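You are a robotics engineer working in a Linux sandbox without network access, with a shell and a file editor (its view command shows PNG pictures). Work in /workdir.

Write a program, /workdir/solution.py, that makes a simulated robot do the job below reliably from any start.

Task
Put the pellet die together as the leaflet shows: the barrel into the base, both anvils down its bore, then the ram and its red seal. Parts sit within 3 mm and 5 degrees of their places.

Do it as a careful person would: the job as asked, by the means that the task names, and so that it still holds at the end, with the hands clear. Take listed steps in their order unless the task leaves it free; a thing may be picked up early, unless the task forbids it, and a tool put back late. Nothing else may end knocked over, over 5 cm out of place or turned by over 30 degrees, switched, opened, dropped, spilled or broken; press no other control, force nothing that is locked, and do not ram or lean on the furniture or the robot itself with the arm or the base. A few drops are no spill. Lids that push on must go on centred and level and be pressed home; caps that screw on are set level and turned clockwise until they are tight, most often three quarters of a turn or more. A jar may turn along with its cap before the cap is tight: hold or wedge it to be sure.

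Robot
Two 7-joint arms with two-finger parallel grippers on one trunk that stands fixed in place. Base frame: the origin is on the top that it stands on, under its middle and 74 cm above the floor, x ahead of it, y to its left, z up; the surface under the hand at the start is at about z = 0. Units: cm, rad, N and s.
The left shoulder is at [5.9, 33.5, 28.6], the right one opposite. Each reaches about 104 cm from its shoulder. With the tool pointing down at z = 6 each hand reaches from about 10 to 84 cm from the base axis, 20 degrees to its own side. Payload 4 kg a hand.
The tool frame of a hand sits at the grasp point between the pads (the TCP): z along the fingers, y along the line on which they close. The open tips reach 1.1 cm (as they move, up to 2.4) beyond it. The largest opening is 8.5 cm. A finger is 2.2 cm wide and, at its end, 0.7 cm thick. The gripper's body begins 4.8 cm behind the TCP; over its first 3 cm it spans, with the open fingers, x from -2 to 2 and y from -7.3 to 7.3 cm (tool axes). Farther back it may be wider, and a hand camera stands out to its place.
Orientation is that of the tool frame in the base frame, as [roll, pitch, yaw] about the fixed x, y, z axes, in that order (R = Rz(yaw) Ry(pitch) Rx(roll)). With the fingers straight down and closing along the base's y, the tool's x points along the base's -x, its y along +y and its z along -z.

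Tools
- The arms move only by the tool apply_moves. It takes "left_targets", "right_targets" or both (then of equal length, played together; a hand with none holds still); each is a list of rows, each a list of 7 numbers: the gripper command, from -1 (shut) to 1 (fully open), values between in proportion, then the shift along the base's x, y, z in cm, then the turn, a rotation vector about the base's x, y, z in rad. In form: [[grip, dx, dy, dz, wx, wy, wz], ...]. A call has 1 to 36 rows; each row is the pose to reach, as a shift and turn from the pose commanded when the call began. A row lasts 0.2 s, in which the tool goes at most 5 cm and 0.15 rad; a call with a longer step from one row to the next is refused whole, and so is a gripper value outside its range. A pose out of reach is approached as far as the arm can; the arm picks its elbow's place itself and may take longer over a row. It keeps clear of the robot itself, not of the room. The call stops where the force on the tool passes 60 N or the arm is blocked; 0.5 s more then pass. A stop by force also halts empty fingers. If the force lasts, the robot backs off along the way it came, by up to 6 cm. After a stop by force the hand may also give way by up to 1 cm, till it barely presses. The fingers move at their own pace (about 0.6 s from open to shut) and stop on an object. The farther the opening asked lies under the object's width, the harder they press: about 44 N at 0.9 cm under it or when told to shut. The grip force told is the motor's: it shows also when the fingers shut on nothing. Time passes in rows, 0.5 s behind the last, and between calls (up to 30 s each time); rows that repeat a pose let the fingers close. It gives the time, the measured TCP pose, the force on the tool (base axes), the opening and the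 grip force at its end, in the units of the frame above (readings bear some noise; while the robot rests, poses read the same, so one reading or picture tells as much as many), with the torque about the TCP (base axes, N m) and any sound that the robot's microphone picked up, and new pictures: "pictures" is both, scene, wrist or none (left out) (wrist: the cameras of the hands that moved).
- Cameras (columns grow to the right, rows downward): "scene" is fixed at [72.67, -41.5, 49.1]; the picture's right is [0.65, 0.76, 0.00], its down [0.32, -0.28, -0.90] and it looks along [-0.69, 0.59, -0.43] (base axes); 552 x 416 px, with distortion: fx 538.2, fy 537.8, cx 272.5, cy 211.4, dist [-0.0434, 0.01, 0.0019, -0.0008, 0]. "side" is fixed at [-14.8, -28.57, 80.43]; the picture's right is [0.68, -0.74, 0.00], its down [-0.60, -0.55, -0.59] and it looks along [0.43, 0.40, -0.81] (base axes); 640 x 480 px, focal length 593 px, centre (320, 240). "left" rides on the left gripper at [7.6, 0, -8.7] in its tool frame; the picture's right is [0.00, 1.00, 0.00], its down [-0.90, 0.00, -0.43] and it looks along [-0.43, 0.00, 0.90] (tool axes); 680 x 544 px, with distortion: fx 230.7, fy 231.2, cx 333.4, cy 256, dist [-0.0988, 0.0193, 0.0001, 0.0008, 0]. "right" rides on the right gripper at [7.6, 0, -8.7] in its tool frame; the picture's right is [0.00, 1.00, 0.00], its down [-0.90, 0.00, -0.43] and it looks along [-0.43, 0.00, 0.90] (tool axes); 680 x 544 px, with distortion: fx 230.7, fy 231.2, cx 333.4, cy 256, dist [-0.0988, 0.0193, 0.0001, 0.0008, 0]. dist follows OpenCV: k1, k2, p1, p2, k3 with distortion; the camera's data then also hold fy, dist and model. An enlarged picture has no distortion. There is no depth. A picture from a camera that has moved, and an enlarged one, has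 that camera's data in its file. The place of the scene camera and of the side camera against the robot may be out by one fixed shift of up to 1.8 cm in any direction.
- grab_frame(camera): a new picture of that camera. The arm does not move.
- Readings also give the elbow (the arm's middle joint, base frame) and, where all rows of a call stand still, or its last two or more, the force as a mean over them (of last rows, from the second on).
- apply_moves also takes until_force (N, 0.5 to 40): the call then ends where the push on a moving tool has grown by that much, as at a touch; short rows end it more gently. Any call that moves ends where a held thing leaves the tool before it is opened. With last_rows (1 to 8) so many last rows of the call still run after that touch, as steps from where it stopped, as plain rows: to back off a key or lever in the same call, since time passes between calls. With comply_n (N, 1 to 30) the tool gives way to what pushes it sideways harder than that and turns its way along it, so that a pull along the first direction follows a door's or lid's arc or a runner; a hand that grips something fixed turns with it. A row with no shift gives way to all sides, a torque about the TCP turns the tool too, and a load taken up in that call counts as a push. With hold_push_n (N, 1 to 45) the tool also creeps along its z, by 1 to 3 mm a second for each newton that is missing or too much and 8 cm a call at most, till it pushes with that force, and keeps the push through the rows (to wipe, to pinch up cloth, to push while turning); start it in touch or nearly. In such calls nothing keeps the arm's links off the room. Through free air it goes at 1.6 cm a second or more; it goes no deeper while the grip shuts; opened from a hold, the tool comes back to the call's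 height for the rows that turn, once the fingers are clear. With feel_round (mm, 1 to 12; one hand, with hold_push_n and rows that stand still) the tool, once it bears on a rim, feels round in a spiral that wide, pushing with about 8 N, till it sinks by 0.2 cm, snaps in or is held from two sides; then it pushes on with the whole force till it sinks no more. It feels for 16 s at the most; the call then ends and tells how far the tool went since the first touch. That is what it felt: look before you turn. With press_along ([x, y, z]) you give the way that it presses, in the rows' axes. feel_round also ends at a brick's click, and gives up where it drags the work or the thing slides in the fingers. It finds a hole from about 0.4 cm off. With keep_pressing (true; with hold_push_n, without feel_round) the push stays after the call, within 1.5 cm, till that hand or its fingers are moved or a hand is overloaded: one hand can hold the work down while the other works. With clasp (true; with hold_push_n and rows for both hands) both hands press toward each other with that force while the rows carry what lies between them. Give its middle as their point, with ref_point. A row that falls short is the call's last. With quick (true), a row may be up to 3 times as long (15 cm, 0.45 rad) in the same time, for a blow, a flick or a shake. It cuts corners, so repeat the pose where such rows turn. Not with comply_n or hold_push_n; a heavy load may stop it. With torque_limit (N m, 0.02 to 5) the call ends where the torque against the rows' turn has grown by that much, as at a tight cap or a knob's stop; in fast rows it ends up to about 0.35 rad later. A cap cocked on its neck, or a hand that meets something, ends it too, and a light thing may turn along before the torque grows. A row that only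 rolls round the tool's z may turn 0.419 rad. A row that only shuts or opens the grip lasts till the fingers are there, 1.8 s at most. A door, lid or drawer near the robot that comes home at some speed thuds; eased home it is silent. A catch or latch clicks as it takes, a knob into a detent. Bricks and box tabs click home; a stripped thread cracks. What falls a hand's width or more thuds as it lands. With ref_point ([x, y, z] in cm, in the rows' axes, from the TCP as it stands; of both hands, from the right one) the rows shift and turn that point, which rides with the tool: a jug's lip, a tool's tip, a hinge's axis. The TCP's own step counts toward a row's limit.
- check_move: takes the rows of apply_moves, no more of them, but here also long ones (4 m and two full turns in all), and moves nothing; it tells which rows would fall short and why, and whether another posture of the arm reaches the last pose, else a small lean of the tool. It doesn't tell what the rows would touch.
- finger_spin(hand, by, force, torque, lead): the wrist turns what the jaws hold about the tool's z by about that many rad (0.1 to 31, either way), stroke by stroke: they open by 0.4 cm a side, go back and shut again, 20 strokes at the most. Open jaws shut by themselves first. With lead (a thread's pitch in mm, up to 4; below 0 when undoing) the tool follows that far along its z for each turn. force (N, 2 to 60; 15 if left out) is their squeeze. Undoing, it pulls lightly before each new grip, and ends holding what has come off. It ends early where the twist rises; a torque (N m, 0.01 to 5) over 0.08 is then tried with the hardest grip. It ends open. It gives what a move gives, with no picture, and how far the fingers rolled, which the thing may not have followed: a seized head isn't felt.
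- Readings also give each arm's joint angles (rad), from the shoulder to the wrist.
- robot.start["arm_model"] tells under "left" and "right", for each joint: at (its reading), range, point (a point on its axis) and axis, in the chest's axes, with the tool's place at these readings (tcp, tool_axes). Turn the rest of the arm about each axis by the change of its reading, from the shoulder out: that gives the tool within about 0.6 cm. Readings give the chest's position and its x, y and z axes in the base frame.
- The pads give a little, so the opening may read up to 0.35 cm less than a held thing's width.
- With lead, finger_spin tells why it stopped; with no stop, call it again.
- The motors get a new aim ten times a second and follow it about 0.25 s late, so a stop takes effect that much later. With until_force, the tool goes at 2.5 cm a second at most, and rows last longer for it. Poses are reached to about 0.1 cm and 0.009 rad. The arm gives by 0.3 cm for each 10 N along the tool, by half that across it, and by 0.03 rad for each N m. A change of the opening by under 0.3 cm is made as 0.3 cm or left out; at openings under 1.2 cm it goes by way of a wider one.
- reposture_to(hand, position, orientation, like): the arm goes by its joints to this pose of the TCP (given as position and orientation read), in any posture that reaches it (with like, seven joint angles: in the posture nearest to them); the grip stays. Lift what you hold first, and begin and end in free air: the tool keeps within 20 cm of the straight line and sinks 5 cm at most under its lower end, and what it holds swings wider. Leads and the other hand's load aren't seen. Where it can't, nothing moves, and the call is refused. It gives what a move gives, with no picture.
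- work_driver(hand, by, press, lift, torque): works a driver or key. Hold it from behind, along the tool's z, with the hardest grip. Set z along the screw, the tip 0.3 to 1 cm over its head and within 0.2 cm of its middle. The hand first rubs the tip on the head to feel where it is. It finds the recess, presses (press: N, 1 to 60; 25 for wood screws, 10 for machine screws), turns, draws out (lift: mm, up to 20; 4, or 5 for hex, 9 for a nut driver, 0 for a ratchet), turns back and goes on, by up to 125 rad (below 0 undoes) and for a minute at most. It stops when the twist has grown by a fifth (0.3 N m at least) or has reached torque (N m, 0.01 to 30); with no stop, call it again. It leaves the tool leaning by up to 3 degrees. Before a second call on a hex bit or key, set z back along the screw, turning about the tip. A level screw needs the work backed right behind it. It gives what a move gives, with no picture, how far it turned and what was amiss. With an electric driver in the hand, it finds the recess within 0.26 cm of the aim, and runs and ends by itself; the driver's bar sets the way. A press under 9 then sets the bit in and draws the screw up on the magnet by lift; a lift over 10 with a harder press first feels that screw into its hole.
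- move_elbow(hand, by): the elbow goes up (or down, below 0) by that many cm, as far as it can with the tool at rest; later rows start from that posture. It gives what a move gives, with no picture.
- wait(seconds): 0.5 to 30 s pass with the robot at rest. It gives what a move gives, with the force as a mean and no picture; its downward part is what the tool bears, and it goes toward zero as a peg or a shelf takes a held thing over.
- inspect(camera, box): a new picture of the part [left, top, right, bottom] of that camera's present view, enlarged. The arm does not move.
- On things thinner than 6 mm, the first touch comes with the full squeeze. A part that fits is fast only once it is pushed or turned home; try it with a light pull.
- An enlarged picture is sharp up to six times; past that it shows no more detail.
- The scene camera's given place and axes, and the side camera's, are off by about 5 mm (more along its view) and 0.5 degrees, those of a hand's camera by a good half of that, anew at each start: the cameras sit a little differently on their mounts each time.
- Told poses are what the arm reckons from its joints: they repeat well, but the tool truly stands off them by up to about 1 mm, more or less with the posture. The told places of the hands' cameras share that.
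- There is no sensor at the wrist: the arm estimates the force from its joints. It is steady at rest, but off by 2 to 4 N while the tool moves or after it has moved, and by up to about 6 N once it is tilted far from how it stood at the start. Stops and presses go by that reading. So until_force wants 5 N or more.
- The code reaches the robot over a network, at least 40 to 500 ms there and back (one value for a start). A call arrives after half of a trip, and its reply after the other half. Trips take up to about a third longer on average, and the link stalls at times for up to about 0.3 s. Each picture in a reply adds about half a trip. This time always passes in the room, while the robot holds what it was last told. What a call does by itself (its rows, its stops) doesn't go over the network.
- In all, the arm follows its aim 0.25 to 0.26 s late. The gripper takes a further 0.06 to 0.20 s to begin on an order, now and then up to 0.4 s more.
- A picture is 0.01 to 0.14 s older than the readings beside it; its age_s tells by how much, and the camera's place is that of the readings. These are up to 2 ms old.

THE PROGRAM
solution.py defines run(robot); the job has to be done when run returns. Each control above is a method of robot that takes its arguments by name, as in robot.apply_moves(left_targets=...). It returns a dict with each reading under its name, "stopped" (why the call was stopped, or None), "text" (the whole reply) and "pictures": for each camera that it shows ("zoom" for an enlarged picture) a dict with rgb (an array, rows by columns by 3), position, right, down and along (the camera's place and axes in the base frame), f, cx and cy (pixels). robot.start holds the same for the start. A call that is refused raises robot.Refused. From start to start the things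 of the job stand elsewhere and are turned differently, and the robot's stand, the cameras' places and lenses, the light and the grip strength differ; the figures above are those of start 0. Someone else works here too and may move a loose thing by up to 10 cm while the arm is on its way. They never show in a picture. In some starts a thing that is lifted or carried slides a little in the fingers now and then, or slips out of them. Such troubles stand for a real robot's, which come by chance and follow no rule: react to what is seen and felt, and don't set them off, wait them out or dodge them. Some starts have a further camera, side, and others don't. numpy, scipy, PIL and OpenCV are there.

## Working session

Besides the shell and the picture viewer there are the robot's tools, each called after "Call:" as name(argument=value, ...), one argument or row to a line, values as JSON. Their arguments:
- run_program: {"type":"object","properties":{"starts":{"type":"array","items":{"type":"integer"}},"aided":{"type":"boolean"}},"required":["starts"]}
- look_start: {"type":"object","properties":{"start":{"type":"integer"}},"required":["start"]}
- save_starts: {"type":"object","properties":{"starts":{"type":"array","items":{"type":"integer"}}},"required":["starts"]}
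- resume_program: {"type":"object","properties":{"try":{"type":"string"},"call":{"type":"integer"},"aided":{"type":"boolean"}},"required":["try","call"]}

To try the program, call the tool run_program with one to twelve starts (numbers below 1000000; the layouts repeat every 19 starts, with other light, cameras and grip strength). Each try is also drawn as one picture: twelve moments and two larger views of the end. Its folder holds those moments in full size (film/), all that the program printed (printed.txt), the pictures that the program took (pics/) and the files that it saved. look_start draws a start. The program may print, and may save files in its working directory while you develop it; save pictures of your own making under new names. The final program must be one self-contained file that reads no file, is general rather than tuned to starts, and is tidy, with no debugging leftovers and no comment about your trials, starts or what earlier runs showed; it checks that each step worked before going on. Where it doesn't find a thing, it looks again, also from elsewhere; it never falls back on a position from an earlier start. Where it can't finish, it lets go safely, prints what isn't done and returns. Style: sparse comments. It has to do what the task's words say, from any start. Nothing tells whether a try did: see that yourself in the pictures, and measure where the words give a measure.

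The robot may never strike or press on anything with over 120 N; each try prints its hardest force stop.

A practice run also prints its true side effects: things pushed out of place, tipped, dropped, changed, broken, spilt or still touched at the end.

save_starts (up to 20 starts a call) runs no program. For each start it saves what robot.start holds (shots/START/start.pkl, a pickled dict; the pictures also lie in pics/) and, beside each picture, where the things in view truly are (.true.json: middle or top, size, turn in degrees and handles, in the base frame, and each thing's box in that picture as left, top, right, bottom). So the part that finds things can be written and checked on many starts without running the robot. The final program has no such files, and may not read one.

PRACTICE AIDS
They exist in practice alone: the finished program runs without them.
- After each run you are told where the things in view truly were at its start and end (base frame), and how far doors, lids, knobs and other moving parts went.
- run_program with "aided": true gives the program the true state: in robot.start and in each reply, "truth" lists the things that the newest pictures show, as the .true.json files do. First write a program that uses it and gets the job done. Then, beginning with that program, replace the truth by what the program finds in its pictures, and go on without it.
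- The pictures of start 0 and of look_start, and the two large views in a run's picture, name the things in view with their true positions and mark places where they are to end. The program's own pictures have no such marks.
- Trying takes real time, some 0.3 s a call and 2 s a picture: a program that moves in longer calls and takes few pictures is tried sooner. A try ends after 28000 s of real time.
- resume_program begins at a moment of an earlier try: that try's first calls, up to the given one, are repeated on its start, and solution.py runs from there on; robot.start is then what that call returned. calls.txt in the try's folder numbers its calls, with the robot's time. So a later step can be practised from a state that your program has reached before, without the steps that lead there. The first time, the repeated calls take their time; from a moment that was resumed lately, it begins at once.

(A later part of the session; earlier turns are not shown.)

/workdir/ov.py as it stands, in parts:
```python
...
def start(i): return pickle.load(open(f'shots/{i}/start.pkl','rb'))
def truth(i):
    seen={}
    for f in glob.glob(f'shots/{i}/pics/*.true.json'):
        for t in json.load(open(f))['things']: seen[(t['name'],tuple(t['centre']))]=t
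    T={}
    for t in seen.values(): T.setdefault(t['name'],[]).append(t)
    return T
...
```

View /workdir/v/a.jpg

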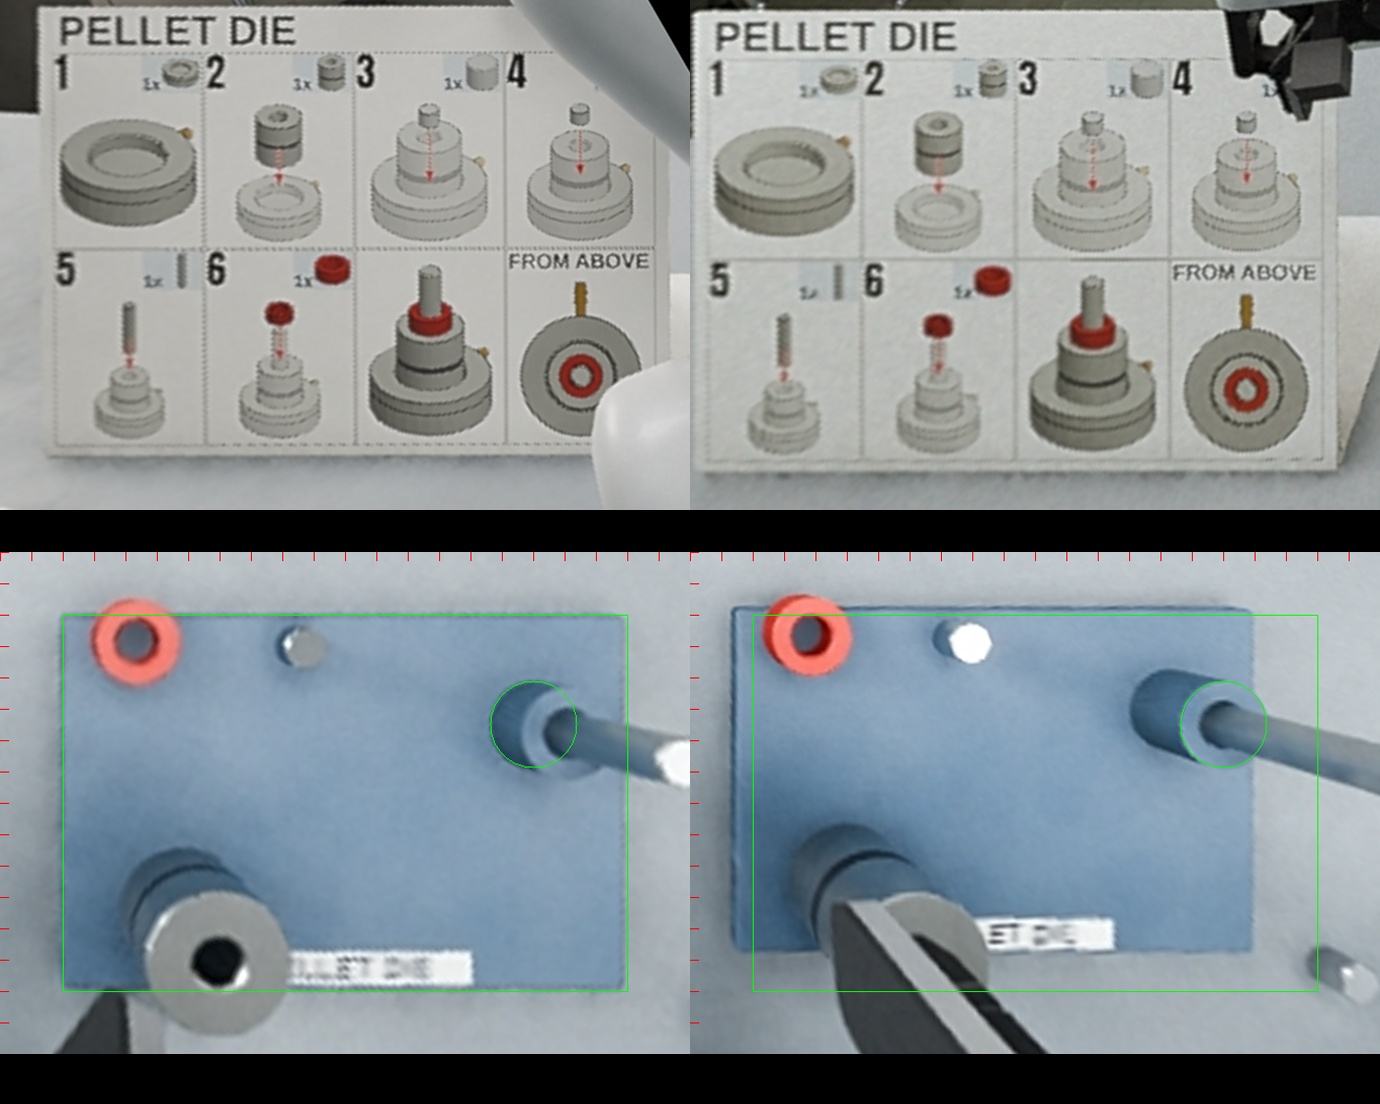

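```bash
cd /workdir; ls; cat p1_vision.py
```

```text
__pycache__
dev.py
mont.py
ov.py
p1_vision.py
pics
runs
shots
solution.py
start0
t1.py
t2.py
t3.py
t4.py
t5.py
t6.py
v
vis.py
"""Assemble the pellet die: barrel into the base, two anvils, the ram, then the red seal.

Units are cm, rad and N. A pose is a 4x4 matrix; a part's axis is its pose's z.
"""
import itertools
from dataclasses import dataclass
from functools import cached_property

import cv2
import numpy as np
from scipy.spatial.transform import Rotation

X, Y, UP = np.eye(3)


# ---------------------------------------------------------------- geometry

def unit(v):
    return v / np.maximum(np.linalg.norm(v, axis=-1, keepdims=True), 1e-9)


def wrap(angle):
    return (angle + np.pi) % (2 * np.pi) - np.pi


def pose(position=(0, 0, 0), turn=(0, 0, 0)):
    m = np.eye(4)
    m[:3, :3] = Rotation.from_rotvec(np.asarray(turn, float)).as_matrix()
    m[:3, 3] = position
    return m


def along(position, axis):
    """The pose at `position` whose z is `axis`."""
    cross = np.cross(UP, axis)
    hinge = unit(cross) if cross.any() else X
    return pose(position, hinge * np.arctan2(np.linalg.norm(cross), axis[2]))


def shifted(m, by):
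    return pose(by) @ m


def apply(m, points):
    return np.asarray(points) @ m[:3, :3].T + m[:3, 3]


def turn_between(a, b):
    return Rotation.from_matrix(b[:3, :3] @ a[:3, :3].T).as_rotvec()


def gap(a, b):
    return np.linalg.norm(a[:3, 3] - b[:3, 3])


def flat_gap(a, b):
    return np.linalg.norm(a[:2, 3] - b[:2, 3])


def tilt(m):
    return np.arccos(np.clip(m[2, 2], -1, 1))


def segments(pairs, spacing):
    """Points and tangents along straight edges."""
    points, tangents = [], []
    for a, b in np.asarray(pairs, float):
        n = max(2, int(np.linalg.norm(b - a) / spacing))
        points.append(a + np.outer((np.arange(n) + 0.5) / n, b - a))
        tangents.append(np.tile(unit(b - a), (n, 1)))
    return np.vstack(points), np.vstack(tangents)


# ---------------------------------------------------------------- shapes

@dataclass(eq=False)
class Part:
    """A turned part, with its origin in its middle."""
    name: str
    radius: float
    height: float
    chamfer: float
    bore: float = 0.0
    bore_chamfer: float = 0.0
    bands: tuple = ()

    def edges(self, eye, n=48):
        """Points and tangents of the rims and flanks that are seen from `eye`."""
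        r, h, c, k = self.radius, self.height / 2, self.chamfer, self.bore_chamfer
        angle = np.arange(n) * 2 * np.pi / n
        out = np.column_stack([np.cos(angle), np.sin(angle), np.zeros(n)])
        around = np.cross(UP, out)
        rims = [(r, z, [(1, 0)]) for z in self.bands]
        for s in (1, -1):
            rims += [(r - c, s * h, [(0, s), (1, s)]), (r, s * (h - c), [(1, 0), (1, s)])]
            if self.bore and s * eye[2] > h:
                rims += [(self.bore + k, s * h, [(0, s)]), (self.bore, s * (h - k), [(-1, s)])]
        points, tangents = [], []
        for radius, z, faces in rims:
            ring = radius * out + z * UP
            seen = np.any([np.sum((a * out + b * UP) * (eye - ring), 1) > 0 for a, b in faces], 0)
            points.append(ring[seen])
            tangents.append(around[seen])
        reach = np.hypot(*eye[:2])
        if reach > 1.5 * r:
            for s in (1, -1):
                a = np.arctan2(eye[1], eye[0]) + s * np.arccos(r / reach)
                foot = np.array([r * np.cos(a), r * np.sin(a), 0])
                extent = self.height * reach / np.linalg.norm(eye)
                count = np.clip(extent * n / (2 * np.pi * r), 2, n / 2)
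                flank = segments([(foot - (h - c) * UP, foot + (h - c) * UP)], self.height / count)
                points.append(flank[0])
                tangents.append(flank[1])
        return np.vstack(points), np.vstack(tangents)


BASE = Part("base", 3.6, 2.4, 0.045, 2.03, 0.12)
BARREL = Part("barrel", 2.0, 4.0, 0.055, 0.665, 0.12, bands=(-0.245, 0.15))
ANVIL = Part("anvil", 0.65, 1.0, 0.05)
RAM = Part("ram", 0.65, 5.8, 0.1)
SEAL = Part("seal", 1.3, 1.0, 0.08, 0.66, 0.12)


# ---------------------------------------------------------------- pictures

class View:
    """A picture with its camera model; `frame` has the axes right, down and along."""

    def __init__(self, picture, frame=None):
        self.rgb = picture.get("rgb")
        if frame is None:
            frame = np.eye(4)
            frame[:3] = np.column_stack([picture[k] for k in ("right", "down", "along", "position")])
        self.frame, self.eye = frame, frame[:3, 3]
        self.f = np.array([picture["f"], picture.get("fy", picture["f"])])
        self.centre = np.array([picture["cx"], picture["cy"]]) - 0.5
        self.dist = np.asarray(picture.get("dist", np.zeros(5)), float)
        self.size = np.array(self.rgb.shape[1::-1])

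    def project(self, points):
        local = (np.asarray(points) - self.eye) @ self.frame[:3, :3]
        xy = local[..., :2] / np.maximum(local[..., 2:], 1e-3)
        r2 = np.minimum(np.sum(xy ** 2, -1, keepdims=True), 9)
        k1, k2, p1, p2 = self.dist[:4]
        skew = 2 * xy * (xy @ [p2, p1])[..., None] + r2 * [p2, p1]
        return (xy * (1 + k1 * r2 + k2 * r2 ** 2) + skew) * self.f + self.centre

    def on_plane(self, pixels, z):
        xy = (np.asarray(pixels, float).reshape(-1, 1, 2) - self.centre) / self.f
        xy = cv2.undistortPoints(xy, np.eye(3), self.dist).reshape(-1, 2)
        rays = np.column_stack([xy, np.ones(len(xy))]) @ self.frame[:3, :3].T
        return self.eye + rays * ((z - self.eye[2]) / np.minimum(rays[:, 2:], -1e-3))

    def inside(self, pixels, margin=2):
        return np.all((pixels >= margin) & (pixels < self.size - 1 - margin), -1)

    def scale(self, point):
        """Pixels for each cm at `point`."""
        return self.f[0] / max((point - self.eye) @ self.frame[:3, 2], 1.0)

    def trace(self, points, tangents):
        pixels = self.project(points)
        t = unit(self.project(points + 0.01 * tangents) - pixels)
        return pixels, t[:, ::-1] * [1, -1]

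    @cached_property
    def tone(self):
        return cv2.GaussianBlur(22 * np.sqrt(self.rgb.astype(np.float32) + 8), (0, 0), 0.9)

    @cached_property
    def gradients(self):
        gx = cv2.Sobel(self.tone, cv2.CV_32F, 1, 0, scale=1 / 8)
        gy = cv2.Sobel(self.tone, cv2.CV_32F, 0, 1, scale=1 / 8)
        return (gx * gx).mean(2), (gy * gy).mean(2), (gx * gy).mean(2)

    @cached_property
    def grain(self):
        xx, yy, _ = self.gradients
        return max(1.0, 3 * float(np.sqrt(np.percentile((xx + yy)[::3, ::3], 35))))

    @cached_property
    def directions(self):
        """Edge directions as doubled angles, weighted by a strength that saturates."""
        xx, yy, xy = self.gradients
        return (xx - yy + 2j * xy).astype(np.complex64) / (xx + yy + self.grain ** 2)

    def edge_offsets(self, pixels, normals, window):
        """For each point, the offset along its normal to the likeliest edge, and its weight."""
        steps = np.arange(-int(window) - 2, int(window) + 3)
        profile = 0
        for side in (-1.5, 0, 1.5):
            at = (pixels + side * normals[:, ::-1] * [1, -1])[:, None] + steps[:, None] * normals[:, None]
            profile = profile + cv2.remap(self.tone, at.astype(np.float32), None, cv2.INTER_LINEAR,
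                                          borderMode=cv2.BORDER_REPLICATE) / 3
        slope = np.sqrt(np.mean((profile[:, 2:] - profile[:, :-2]) ** 2, 2)) / 2
        before, here, after = slope[:, :-2], slope[:, 1:-1], slope[:, 2:]
        offset = steps[2:-2] + 0.5 * (before - after) / np.minimum(before - 2 * here + after, -1e-6)
        strength = ((here > before) & (here >= after)) * here ** 2 / (here ** 2 + (2 * self.grain) ** 2)
        best = np.argmax(strength * np.exp(-1.5 * (offset / window) ** 2), 1)[:, None]
        return np.take_along_axis(offset, best, 1)[:, 0], np.take_along_axis(strength, best, 1)[:, 0]


def visible_edges(view, shape, at, hidden=None, n=48):
    points, tangents = shape.edges(apply(np.linalg.inv(at), view.eye), n)
    points, tangents = apply(at, points), tangents @ at[:3, :3].T
    if hidden is not None:
        shown = ~hidden(points)
        points, tangents = points[shown], tangents[shown]
    pixels, normals = view.trace(points, tangents)
    keep = view.inside(pixels)
    return points[keep], pixels[keep], normals[keep]


def agreement(view, shape, at, hidden=None):
    """The share of the shape's edges that the picture shows, from 0 to 1."""
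    points, pixels, normals = visible_edges(view, shape, at, hidden)
    if len(points) < 20:
        return 0.0
    offset, strength = view.edge_offsets(pixels, normals, 2)
    u, v = np.rint(pixels + np.clip(offset, -2, 2)[:, None] * normals).astype(int).T
    aligned = (view.directions[v, u] * (normals @ [1, -1j]) ** 2).real
    return float(np.mean(np.maximum(aligned, 0) ** 2 * (strength > 0) * np.exp(-(offset / 1.5) ** 2)))


def fit(view, shape, guess, sigma, window=8, hidden=None, prior=None):
    """Lay the shape's edges on the picture's; `sigma` is the prior's spread in its own axes."""
    prior = guess if prior is None else prior
    axes, sigma, at = prior[:3, :3], np.asarray(sigma, float), guess.copy()
    for w in np.geomspace(max(window, 2), 2, 7):
        points, pixels, normals = visible_edges(view, shape, at, hidden, 72)
        if len(points) < 20:
            break
        offset, strength = view.edge_offsets(pixels, normals, w)
        motions = [np.broadcast_to(a, points.shape) for a in axes.T]
        motions += [np.cross(a, points - at[:3, 3]) for a in axes.T]
        jac = np.column_stack([np.sum((view.project(points + 1e-3 * m) - pixels) * normals, 1) / 1e-3
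                               for m in motions])
        away = np.r_[(at[:3, 3] - prior[:3, 3]) @ axes, turn_between(prior, at) @ axes]
        step = np.zeros(6)
        for spread in (w, w / 2, w / 3):
            weight = strength / (1 + ((offset - jac @ step) / spread) ** 2) ** 2 / (2 * w) ** 2
            normal = jac.T @ (jac * weight[:, None]) + np.diag(sigma ** -2)
            step = np.linalg.solve(normal, jac.T @ (weight * offset) - away / sigma ** 2)
        at[:3, :3] = pose(turn=axes @ step[3:])[:3, :3] @ at[:3, :3]
        at[:3, 3] += axes @ step[:3]
    return at, agreement(view, shape, at, hidden)
```

```bash
cd /workdir; cat dev.py; cat t5.py; cat t4.py; cat ov.py; cat vis.py; cat mont.py; cat solution.py
```

```text
import numpy as np, pickle
from scipy.spatial.transform import Rotation as Rot
np.set_printoptions(precision=3, suppress=True, linewidth=200)
def down(yaw, tilt=0):
    return Rot.from_euler('xyz', [np.pi, 0, yaw]) * Rot.from_rotvec([0, tilt, 0])
def proj(c, p):
    d = np.array(p) - c['position']
    z = d @ c['along']; x = d @ c['right'] / z; y = d @ c['down'] / z
    k = c.get('dist', np.zeros(5)); r2 = x*x+y*y; s = 1+k[0]*r2+k[1]*r2*r2
    return c['f']*x*s+c['cx'], c['f']*y*s+c['cy'], z
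class D:
    def __init__(s, robot):
        s.robot = robot; s.r = robot.start; s.g = {'left': 1, 'right': 1}; s.log = []
        s.cam = dict(s.r['pictures']); s.T = {}; s.upd(s.r)
        s.intr = {k: {a: b for a, b in v.items() if a != 'rgb'} for k, v in s.cam.items()}
    def upd(s, r):
        if 'clock' in r: s.r = r
        s.cam.update(r.get('pictures', {}))
        if r.get('truth'):
            T = {}
            for t in r['truth']: T.setdefault(t['name'], []).append(t)
            s.T.update(T)
        return r
    def pose(s, h):
        return np.array(s.r[h+'_position'], float), Rot.from_euler('xyz', s.r[h+'_orientation'])
    def rows(s, h, p, R=None, step=3, other=False):
        p0, R0 = s.pose(h); R = R0 if R is None else R
        d = np.array(p) - p0; w = (R * R0.inv()).as_rotvec()
        if other: w = w - 2*np.pi*w/np.linalg.norm(w)
        n = int(max(1, np.ceil(np.linalg.norm(d) / step), np.ceil(np.linalg.norm(w) / 0.14)))
        return [[s.g[h], *(d * k / n), *(w * k / n)] for k in range(1, n + 1)]
    def go(s, h, p, R=None, step=3, fine=0, **kw):
        R = s.pose(h)[1] if R is None else R
        r = s.upd(s.robot.apply_moves(**{h+'_targets': s.rows(h, p, R, step)}, **kw))
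        for i in range(fine):
            q, Q = s.pose(h); print('   err', q - p, (Q*R.inv()).as_rotvec())
            r = s.upd(s.robot.apply_moves(**{h+'_targets': s.rows(h, p, R, step)}))
        q, Q = s.pose(h)
        print(h, 'go', np.array(p, float), 'err', q - p, (Q*R.inv()).as_rotvec(), 'F', r[h+'_contact_force'], r[h+'_opening'], r['stopped'])
        return r
    def grip(s, h, w):
        s.g[h] = float(np.clip(-1 + 2*w/8.5, -1, 1))
        r = s.upd(s.robot.apply_moves(**{h+'_targets': [[s.g[h], 0,0,0,0,0,0]]*2}))
        print(h, 'grip', w, r[h+'_opening'], r[h+'_gripper_force'], r[h+'_contact_force'], r['stopped'])
    def camera(s, h):
        if h not in ('left', 'right'): return s.intr[h]
        p, R = s.pose(h)
        return dict(s.intr[h], position=p+R.apply([7.6,0,-8.7]), right=R.apply([0,1,0]), down=R.apply([-.9028,0,-.43]), along=R.apply([-.43,0,.9028]))
    def zoom(s, cam, p, rad, tag='', h=None):
        u, v, z = proj(s.camera(cam), p); k = s.intr[cam]['f'] * rad / z
        q = s.upd(s.robot.inspect(camera=cam, box=[int(u-k), int(v-k), int(u+k), int(v+k)]))
        s.log.append(dict(tag=tag, cam=cam, pic=q['pictures']['zoom'], r={k: v for k, v in s.r.items() if k != 'pictures'}, truth=q.get('truth')))
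    def frame(s, cam, tag=''):
        q = s.upd(s.robot.grab_frame(camera=cam))
        s.log.append(dict(tag=tag, cam=cam, pic=q['pictures'][cam], r={k: v for k, v in s.r.items() if k != 'pictures'}, truth=q.get('truth')))
    def tool(s, h, v):
        p, R = s.pose(h); return p + R.apply(v)
    def save(s): pickle.dump(s.log, open('log.pkl', 'wb'))
import p1_vision as S, numpy as np, pickle, vis, mont
from p1_vision import *
from scipy.optimize import least_squares
np.set_printoptions(precision=4,suppress=True,linewidth=180)
L=pickle.load(open('runs/003_start1/log.pkl','rb')); Mt=pickle.load(open('v/Mt.pkl','rb'))
def edges(w,tip,a,b,ln,rc,hx,eye):
    P=[];T=[]
    for g in (1,-1):
        y=[g*(w/2+d) for d in (0,a,b)]; z0=tip-ln
        prs=[((hx,v,z0+.1),(hx,v,tip-rc-.1)) for v in y[1:]]
        prs+=[((hx,y[1],z0),(hx,y[2],z0)),((-hx,y[0],z0+1.2),(-hx,y[0],tip-rc-.1)),((hx-rc-.1,y[0],tip),(rc+.1-hx,y[0],tip))]
        c=np.array([hx-rc,0,tip-rc]); d=unit((c-eye)*[1,0,1]); q=c+rc*np.array([d[2],0,-d[0]])
        prs+=[(q+(y[0]+g*.1)*Y,q+(y[2]-g*.1)*Y)]
        for A,B in np.array(prs,float):
            P.append(A+np.outer((np.arange(14)+.5)/14,B-A)); T.append(np.tile(unit(B-A),(14,1)))
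    return np.vstack(P),np.vstack(T)
idx=[1,2,3,4,5,6,7]; grp=[0,0,1,1,2,3,4]; W=[8.5,6.0,4.0,2.6,1.3]
x=np.r_[np.zeros(6),.14,.65,3.7,.4,1.1, 1.08,1.92,2.25,2.38,2.42, np.array(W)+.03]
def geo(x,k):
    F=Mt@pose(x[:3],x[3:6]); return F,edges(x[16+k],x[11+k],*x[6:11],F[:3,3])
V=[View(L[i]['pic'],Mt) for i in idx]
for w in (12,8,5,3,2,2):
    obs=[]
    for v,k in zip(V,grp):
        F,(P,T)=geo(x,k); v.frame=F; v.eye=F[:3,3]; px,n=v.trace(P,T); ok=v.inside(px,5); o,s=v.edge_offsets(px,n,w); obs.append((px+o[:,None]*n,n,np.sqrt(s)*ok))
    def r(x):
        out=[]
        for v,k,(q,n,s) in zip(V,grp,obs):
            F,(P,T)=geo(x,k); v.frame=F; v.eye=F[:3,3]; out.append(np.sum((v.project(P)-q)*n,1)*s/(w/4))
        return np.r_[np.concatenate(out),np.clip(x[:3]/.01,-1e3,1e3),x[3:6]/.0005,(x[10]-1.1)/.002]
    s=least_squares(r,x,loss='soft_l1',x_scale='jac'); x=s.x
print(x[:6],'a,b,ln,rc,hx',x[6:11],'tip',x[11:16],'w',x[16:],np.median(abs(s.fun))/2)
for w,t in zip(W,x[11:16]): print(w,t,np.sqrt(5.715**2-(3.76-(8.5-w)/2)**2)-t)
import p1_vision as S, numpy as np, pickle, vis, mont, dataclasses
from p1_vision import *
from scipy.optimize import least_squares
np.set_printoptions(precision=4,suppress=True,linewidth=180)
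exec(open('t3.py').read().split("L=pickle")[1].join(["L=pickle",""]).split("opt(BASE")[0])
for i in (14,20,26,32): res[i][2,3]=1.17; res[i]=max((fit(View(L[i]['pic']),SEAL,shifted(res[i],[dx,dy,0]),[1,1,.02,.002,.002,.002],6) for dx in(-.1,0,.1) for dy in (-.1,0,.1)),key=lambda r:r[1])[0]
opt(SEAL,[14,20,26,32],['chamfer','bore','bore_chamfer'])
M=np.eye(4); M[:3]=[[0,-0.9027,-0.4302,7.63],[1,0,0,0],[0,-0.4302,0.9027,-8.66]]
P={'base':(BASE,[12,18,24,30,36],1.2),'barrel':(BARREL,[13,25,37],2.8),'anvil':(ANVIL,[15,21,33,39],1.3),'ram':(RAM,[16,28,34,40],3.7)}
obs=[]
for k,(n,(part,idx,z)) in enumerate(P.items()):
    for i in idx:
        v=View(L[i]['pic']); hid=(lambda p:p[:,2]<3.2) if part is RAM else None
        at,sc=fit(v,part,res[i],[1,1,.5,.01,.01,.01],3,hid); obs.append((k,z,v.frame,apply(np.linalg.inv(v.frame),at[:3,3]+at[:3,2]*part.height/2),part))
def r(x):
    D=pose(x[:3],x[3:6]); out=[]
    for k,z,F,pc,part in obs:
        e=apply(np.linalg.inv(F@D),[x[6+2*k],x[7+2*k],z+part.height/2])-pc; u=unit(pc)
        out+=list((e-u*(e@u))/0.02)+[(e@u)/0.07]
    return np.r_[out,x[:3]/0.3,x[3:6]/0.005]
s=least_squares(r,np.r_[np.zeros(6),15.4,13,12.8,-6.6,21.3,-10.1,18.9,-17.7],loss='soft_l1'); print(s.x, np.std(s.fun)); print(np.sqrt(np.diag(np.linalg.inv(s.jac.T@s.jac)))[:6])
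D=pose(s.x[:3],s.x[3:6]); Mt=M@D; print(Mt); pickle.dump(Mt,open('v/Mt.pkl','wb'))
class Pads:
    def __init__(s,w,tip,a=0.13,b=0.65,ln=3.75,rc=0.35,hx=1.1): s.__dict__.update(locals())
    def edges(s,eye,n=0):
        prs=[]
        for g in (1,-1):
            y=[g*(s.w/2+d) for d in (0,s.a,s.b)]; z0=s.tip-s.ln
            prs+=[((s.hx,v,z0+.1),(s.hx,v,s.tip-s.rc)) for v in y[1:]]
            prs+=[((s.hx,y[1],z0),(s.hx,y[2],z0)),((-s.hx,y[0],z0+.8),(-s.hx,y[0],s.tip-s.rc)),((s.hx-s.rc,y[0],s.tip),(s.rc-s.hx,y[0],s.tip))]
            c=np.array([s.hx-s.rc,0,s.tip-s.rc]); d=unit((c-eye)*[1,0,1]); q=c+s.rc*np.array([d[2],0,-d[0]])
            prs+=[(q+y[0]*Y,q+y[2]*Y)]
        return segments(prs,0.08)
ims=[]
for i,tip in ((1,1.1),(3,1.95),(5,2.25),(7,2.42)):
    l=L[i]; v=View(l['pic'],Mt); ims.append(vis.overlay(S,v,[(Pads(l['r']['right_opening'],tip),np.eye(4))],label=str(l['r']['right_opening'])))
mont.mont(ims,'v/a.jpg',2,680)
import pickle, cv2, numpy as np, json, glob, mont
def start(i): return pickle.load(open(f'shots/{i}/start.pkl','rb'))
def truth(i):
    seen={}
    for f in glob.glob(f'shots/{i}/pics/*.true.json'):
        for t in json.load(open(f))['things']: seen[(t['name'],tuple(t['centre']))]=t
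    T={}
    for t in seen.values(): T.setdefault(t['name'],[]).append(t)
    return T
def proj(c,P):
    d=np.asarray(P,float)-c['position']; z=d@c['along']; x=d@c['right']/z; y=d@c['down']/z
    k=c.get('dist',np.zeros(5)); r2=x*x+y*y; s=1+k[0]*r2+k[1]*r2*r2
    return np.stack([c['f']*(x*s+2*k[2]*x*y+k[3]*(r2+2*x*x))+c['cx'], c.get('fy',c['f'])*(y*s+k[2]*(r2+2*y*y)+2*k[3]*x*y)+c['cy']],-1)
def circ(c,r,n=40):
    a=np.linspace(0,2*np.pi,n); return np.array(c)+r*np.stack([np.cos(a),np.sin(a),0*a],1)
def box(lo,hi):
    L=[]
    for a in range(3):
        b,c=(a+1)%3,(a+2)%3
        for i in (0,1):
            for j in (0,1):
                p=np.zeros((2,3)); p[:,a]=lo[a],hi[a]; p[:,b]=(lo[b],hi[b])[i]; p[:,c]=(lo[c],hi[c])[j]; L.append(p)
    return L
def draw(c,curves,centre=None,rad=20,S=3):
    m=cv2.resize(c['rgb'][:,:,::-1],None,fx=S,fy=S,interpolation=cv2.INTER_CUBIC)
    for P in curves:
        cv2.polylines(m,[(proj(c,P)*S*16).astype(np.int32)],False,(0,255,0),1,cv2.LINE_AA,4)
    if centre is not None:
        u=proj(c,centre)*S; k=c['f']*rad/np.linalg.norm(np.array(centre)-c['position'])*S
        m=cv2.getRectSubPix(m,(int(2.5*k),int(2*k)),(float(u[0]),float(u[1])))
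    return m
import cv2, numpy as np, pickle, mont
def overlay(S, view, items, k=1, label=''):
    m=cv2.resize(view.rgb[:,:,::-1],None,fx=k,fy=k,interpolation=cv2.INTER_CUBIC).copy()
    for it in items:
        shape,at=it[:2]; hid=it[2] if len(it)>2 else None
        _,px,_=S.visible_edges(view,shape,at,hid,72)
        for u in (px+0.5)*k-0.5: cv2.circle(m,(int(u[0]*16),int(u[1]*16)),14,(0,255,0),-1,cv2.LINE_AA,4)
    cv2.putText(m,label,(5,24),0,0.7,(0,255,255),2)
    return m
import sys, cv2, numpy as np
def mont(files, out, cols=3, w=600, label=True):
    ims=[]
    for f in files:
        m=cv2.imread(f) if isinstance(f,str) else f
        h=int(w*0.8); s=min(w/m.shape[1],h/m.shape[0])
        m=cv2.resize(m,None,fx=s,fy=s,interpolation=cv2.INTER_AREA if s<1 else cv2.INTER_CUBIC)
        o=np.zeros((h,w,3),np.uint8); o[:min(h,m.shape[0]),:min(w,m.shape[1])]=m[:h,:w]
        if label and isinstance(f,str): cv2.putText(o,f.split('/')[-1][:-4],(4,16),0,0.5,(0,255,255),1)
        ims.append(o)
    while len(ims)%cols: ims.append(ims[0]*0)
    cv2.imwrite(out,np.vstack([np.hstack(ims[i:i+cols]) for i in range(0,len(ims),cols)]))
if __name__=='__main__':
    mont(sys.argv[4:],sys.argv[1],int(sys.argv[2]),int(sys.argv[3]))
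import sys; sys.path.insert(0, '/workdir')
from dev import *
def run(robot):
    d = D(robot); h = 'left'
    d.intr['left'] = {k: v for k, v in robot.grab_frame(camera='left')['pictures']['left'].items() if k != 'rgb'}
    d.intr['scene'] = {k: v for k, v in robot.grab_frame(camera='scene')['pictures']['scene'].items() if k != 'rgb'}
    d.upd(robot.wait(seconds=0.5))
    R = down(-0.3); xy = lambda p, z: np.array([p[0], p[1], z]); base = [40.5, -8.35]
    def truth():
        d.frame(h, 'view')
        print('   TRUTH', [(n[4:], t['centre'], t['tilt']) for n in ('die ram', 'ram seal') for t in d.T[n]])
    try:
        d.zoom(h, xy(base, 8.8), 2, 'top'); d.zoom('scene', xy(base, 7), 4, 'in')
        d.grip(h, 1.6)
        d.go(h, xy(base, 12.0), R, step=1, fine=1)
        truth()
        for z in np.arange(11.6, 8.6, -0.35):
            d.go(h, xy(base, z), R, step=0.1); truth()
            if d.r[h+'_contact_force'][2] > 40: break
        d.zoom('scene', xy(base, 7), 4, 'in')
        d.go(h, xy(base, 15), R); truth(); d.zoom('scene', xy(base, 7), 4, 'in')
    finally:
        d.save()
```

```bash
cd /workdir; python3 mont.py v/a.jpg 2 760 start0/pics/000_scene.png start0/pics/000_side.png start0/pics/000_left.png start0/pics/000_right.png; python3 - <<'E'
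import ov, numpy as np
np.set_printoptions(precision=1,suppress=True)
for i in range(19):
    T=ov.truth(i); s=ov.start(i)
    out=[]
    for n,L in T.items():
        for t in L:
            if any(k in n for k in ('wipe','tape')): continue
            out.append(f"{n.replace('die ','')[:7]}({t['centre'][0]:.0f},{t['centre'][1]:.0f},{t['centre'][2]:.1f}"+(f" t{t['tilt']:.0f}" if t.get('tilt',0)>2 else '')+(f" y{t.get('turn',t.get('yaw',0)):.0f}" if ('holder' in n or 'leaf' in n) else '')+")")
    print(i,list(s['pictures']),' '.join(out))
print(ov.truth(0))
print(ov.start(0)['arm_model']['left'])
E
```

```text
0 ['scene', 'right', 'left', 'side'] base(16,13,1.2) barrel(23,1,2.4 t13) anvil(22,-7,1.3) anvil(13,-20,0.5) ram(22,-17,3.7) ram sea(16,-1,1.2 t37) pellet (46,10,13.3 y-92) parts h(20,-11,1.2 y-90)
1 ['scene', 'right', 'left', 'side'] base(16,14,1.2) barrel(13,-7,2.8) anvil(21,-10,1.3) anvil(10,-24,0.5) ram(19,-18,3.7) ram sea(21,-5,1.3) pellet (40,12,13.3 y-91) parts h(16,-12,1.2 y-89)
2 ['scene', 'right', 'left', 'side'] base(18,20,1.2) barrel(26,-3,2.8) anvil(22,-15,0.5) anvil(6,-13,0.5) ram(24,-7,3.7) ram sea(13,-5,0.5) pellet (48,20,13.3 y-93) parts h(21,-1,1.2 y-90)
3 ['scene', 'right', 'left', 'side'] base(24,15,1.2) barrel(18,-8,2.8) anvil(20,-3,1.3) anvil(15,-18,1.3) ram(23,-18,3.7) ram sea(16,-2,1.0 t22) pellet (48,12,13.3 y-101) parts h(21,-12,1.2 y-99)
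4 ['scene', 'right', 'left', 'side'] base(20,11,1.2) barrel(13,-8,2.5 t16) anvil(23,-17,1.3) anvil(9,-25,0.5) ram(22,-22,3.7) ram sea(21,-26,0.5) pellet (46,7,13.3 y-76) parts h(20,-16,1.2 y-90)
5 ['scene', 'right', 'left', 'side'] base(18,22,1.2) barrel(27,-8,2.8) anvil(19,-11,1.3) anvil(8,-17,0.5) ram(22,-15,3.7) ram sea(24,5,0.5) pellet (44,26,13.3 y-83) parts h(21,-9,1.2 y-100)
6 ['scene', 'right', 'left', 'side'] base(10,8,1.2) barrel(14,-6,2.8) anvil(11,-12,1.3) anvil(6,-21,0.5) ram(19,-16,3.7) ram sea(21,-10,1.3) pellet (46,14,13.3 y-94) parts h(16,-10,1.2 y-91)
7 ['scene', 'right', 'left', 'side'] base(14,21,1.2) barrel(11,5,2.5 t18) anvil(10,-1,1.3) anvil(10,-9,1.3) ram(18,-12,3.7) ram sea(17,-16,0.5) pellet (37,21,13.3 y-76) parts h(15,-6,1.2 y-90)
8 ['scene', 'right', 'left', 'side'] base(24,14,1.2) barrel(27,-10,2.5 t19) anvil(13,-8,0.5) anvil(15,-21,0.5) ram(22,-16,3.7) ram sea(19,-21,0.5) pellet (49,3,13.3 y-77) parts h(20,-10,1.2 y-90)
9 ['scene', 'right', 'left', 'side'] base(25,13,1.2) barrel(21,-6,2.8) anvil(20,-14,1.3) anvil(6,-19,0.5) ram(23,-18,3.7) ram sea(16,-4,1.3) pellet (48,16,13.3 y-69) parts h(20,-12,1.2 y-83)
10 ['scene', 'right', 'left', 'side'] base(40,-9,1.2) barrel(50,13,2.8) anvil(52,4,0.5) anvil(66,18,1.3) ram(59,20,3.7) ram sea(58,7,1.3) pellet (25,15,13.3 y36) parts h(57,14,1.2 y45)
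11 ['scene', 'right', 'left', 'side'] base(10,10,1.2) barrel(16,-9,2.8) anvil(22,-15,0.5) anvil(5,-22,0.5) ram(17,-21,3.7) ram sea(13,-24,1.0 t28) pellet (37,8,13.3 y-89)
12 ['scene', 'right', 'left', 'side'] base(6,-9,1.2) barrel(8,11,2.5 t16) anvil(23,13,1.3) anvil(28,4,0.5) ram(19,14,3.7) ram sea(14,-0,1.3)
13 ['scene', 'right', 'left', 'side'] base(48,-3,1.2) barrel(51,5,2.4 t15) anvil(53,11,1.3) anvil(64,12,1.3) ram(61,20,3.7) ram sea(60,14,1.3) pellet (23,19,13.3 y37) parts h(58,14,1.2 y40)
14 ['scene', 'right', 'left', 'side'] base(23,16,1.2) barrel(19,-10,2.8) anvil(16,-2,1.3) anvil(9,-18,0.5) ram(22,-15,3.7) ram sea(25,-18,1.1 t28) pellet (45,22,13.3 y-106) parts h(20,-9,1.2 y-87)
15 ['scene', 'right', 'left', 'side'] base(22,24,1.2) barrel(20,2,2.8) anvil(24,-7,1.3) anvil(10,-14,0.5) ram(22,-12,3.7) ram sea(26,-16,0.5) pellet (50,13,13.3 y-75) parts h(20,-6,1.2 y-90)
16 ['scene', 'right', 'left', 'side'] base(51,2,1.2) barrel(36,18,2.4 t16) anvil(25,10,1.3) anvil(25,26,0.5) ram(22,17,3.7) ram sea(21,12,1.0 t23) pellet (31,-21,13.3 y120) parts h(28,14,1.2 y135)
17 ['scene', 'right', 'left', 'side'] base(17,24,1.2) barrel(12,5,2.4 t14) anvil(20,-13,1.3) anvil(4,-10,0.5) ram(18,-12,3.7) ram sea(18,1,1.3) pellet (39,7,13.3 y-85) parts h(15,-6,1.2 y-90)
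18 ['scene', 'right', 'left', 'side'] base(22,11,1.2) barrel(14,-15,2.8) anvil(19,-21,1.3) anvil(9,-25,0.5) ram(22,-22,3.7) ram sea(26,-21,1.0 t27) pellet (45,1,13.3 y-90) parts h(19,-17,1.2 y-84)
{'die base': [{'name': 'die base', 'centre': [15.8, 12.7, 1.2], 'size': [7.2, 9.2, 2.4], 'yaw': 96.0, 'tilt': 0, 'foot_top_z': [0.0, 2.4], 'box': [257, -34, 324, 32]}], 'die barrel': [{'name': 'die barrel', 'centre': [22.7, 0.6, 2.4], 'size': [4.0, 4.0, 4.0], 'yaw': -104.0, 'tilt': 13, 'foot_top_z': [-0.1, 4.8], 'box': [170, 20, 220, 75]}], 'die anvil': [{'name': 'die anvil', 'centre': [22.4, -7.3, 1.3], 'size': [1.3, 1.3, 1.0], 'yaw': -128.0, 'tilt': 0, 'foot_top_z': [0.8, 1.8], 'box': [135, 45, 152, 62]}, {'name': 'die anvil', 'centre': [13.2, -20.5, 0.5], 'size': [1.3, 1.3, 1.0], 'yaw': 96.0, 'tilt': 0, 'foot_top_z': [0.0, 1.0]}], 'die ram': [{'name': 'die ram', 'centre': [22.5, -16.6, 3.7], 'size': [1.3, 1.3, 5.8], 'yaw': -90.0, 'tilt': 0, 'foot_top_z': [0.8, 6.6], 'box': [0, 18, 72, 60]}], 'ram seal': [{'name': 'ram seal', 'centre': [16.5, -1.2, 1.2], 'size': [2.6, 2.6, 1.0], 'yaw': -69.0, 'tilt': 37, 'foot_top_z': [-0.2, 2.6], 'box': [162, -29, 191, 9]}], 'pellet die leaflet': [{'name': 'pellet die leaflet', 'centre': [45.7, 10.4, 13.3], 'size': [42.0, 19.3, 26.5], 'yaw': -92.0, 'tilt': 0, 'foot_top_z': [0.0, 26.5], 'box': [-33, 158, 495, 400]}], 'die parts holder': [{'name': 'die parts holder', 'centre': [20.0, -10.6, 1.2], 'size': [18.0, 12.0, 2.4], 'yaw': -90.0, 'tilt': 0, 'foot_top_z': [0.0, 2.4], 'box': [-7, -56, 201, 92]}], 'lens wipe box': [{'name': 'lens wipe box', 'centre': [64.0, -36.0, 3.5], 'size': [11.0, 11.0, 7.0], 'yaw': -97.0, 'tilt': 0, 'foot_top_z': [0.0, 7.0], 'box': [14, 280, 58, 319]}]}
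{'at': [-0.12706, 0.31852, -0.69743, 1.66487, 0.2145, 1.23639, 2.52532], 'range': [[-3.05433, 3.05433], [-2.19911, 2.19911], [-3.05433, 3.05433], [0.03491, 2.53073], [-3.05433, 3.05433], [-2.04204, 2.04204], [-3.05433, 3.05433]], 'point': [[6.0, 33.0, -12.83], [5.93, 33.53, 0.0], [12.39, 35.0, 19.98], [18.6, 35.3, 40.09], [34.34, 23.38, 33.38], [42.49, 17.59, 29.9], [42.48, 17.57, 13.15]], 'axis': [[0.0, 0.0, -1.0], [-0.1267, 0.9919, 0.0], [0.3107, 0.0397, 0.9497], [0.5079, 0.8376, -0.2011], [0.7707, -0.5461, -0.3283], [0.5781, 0.816, -0.0001], [0.0, -0.0001, -1.0]], 'slides': [False, False, False, False, False, False, False], 'tcp': [42.48, 17.57, -1.05], 'tool_axes': [[-1.0, 0.0002, 0.0], [0.0002, 1.0, -0.0001], [0.0, -0.0001, -1.0]]}
```

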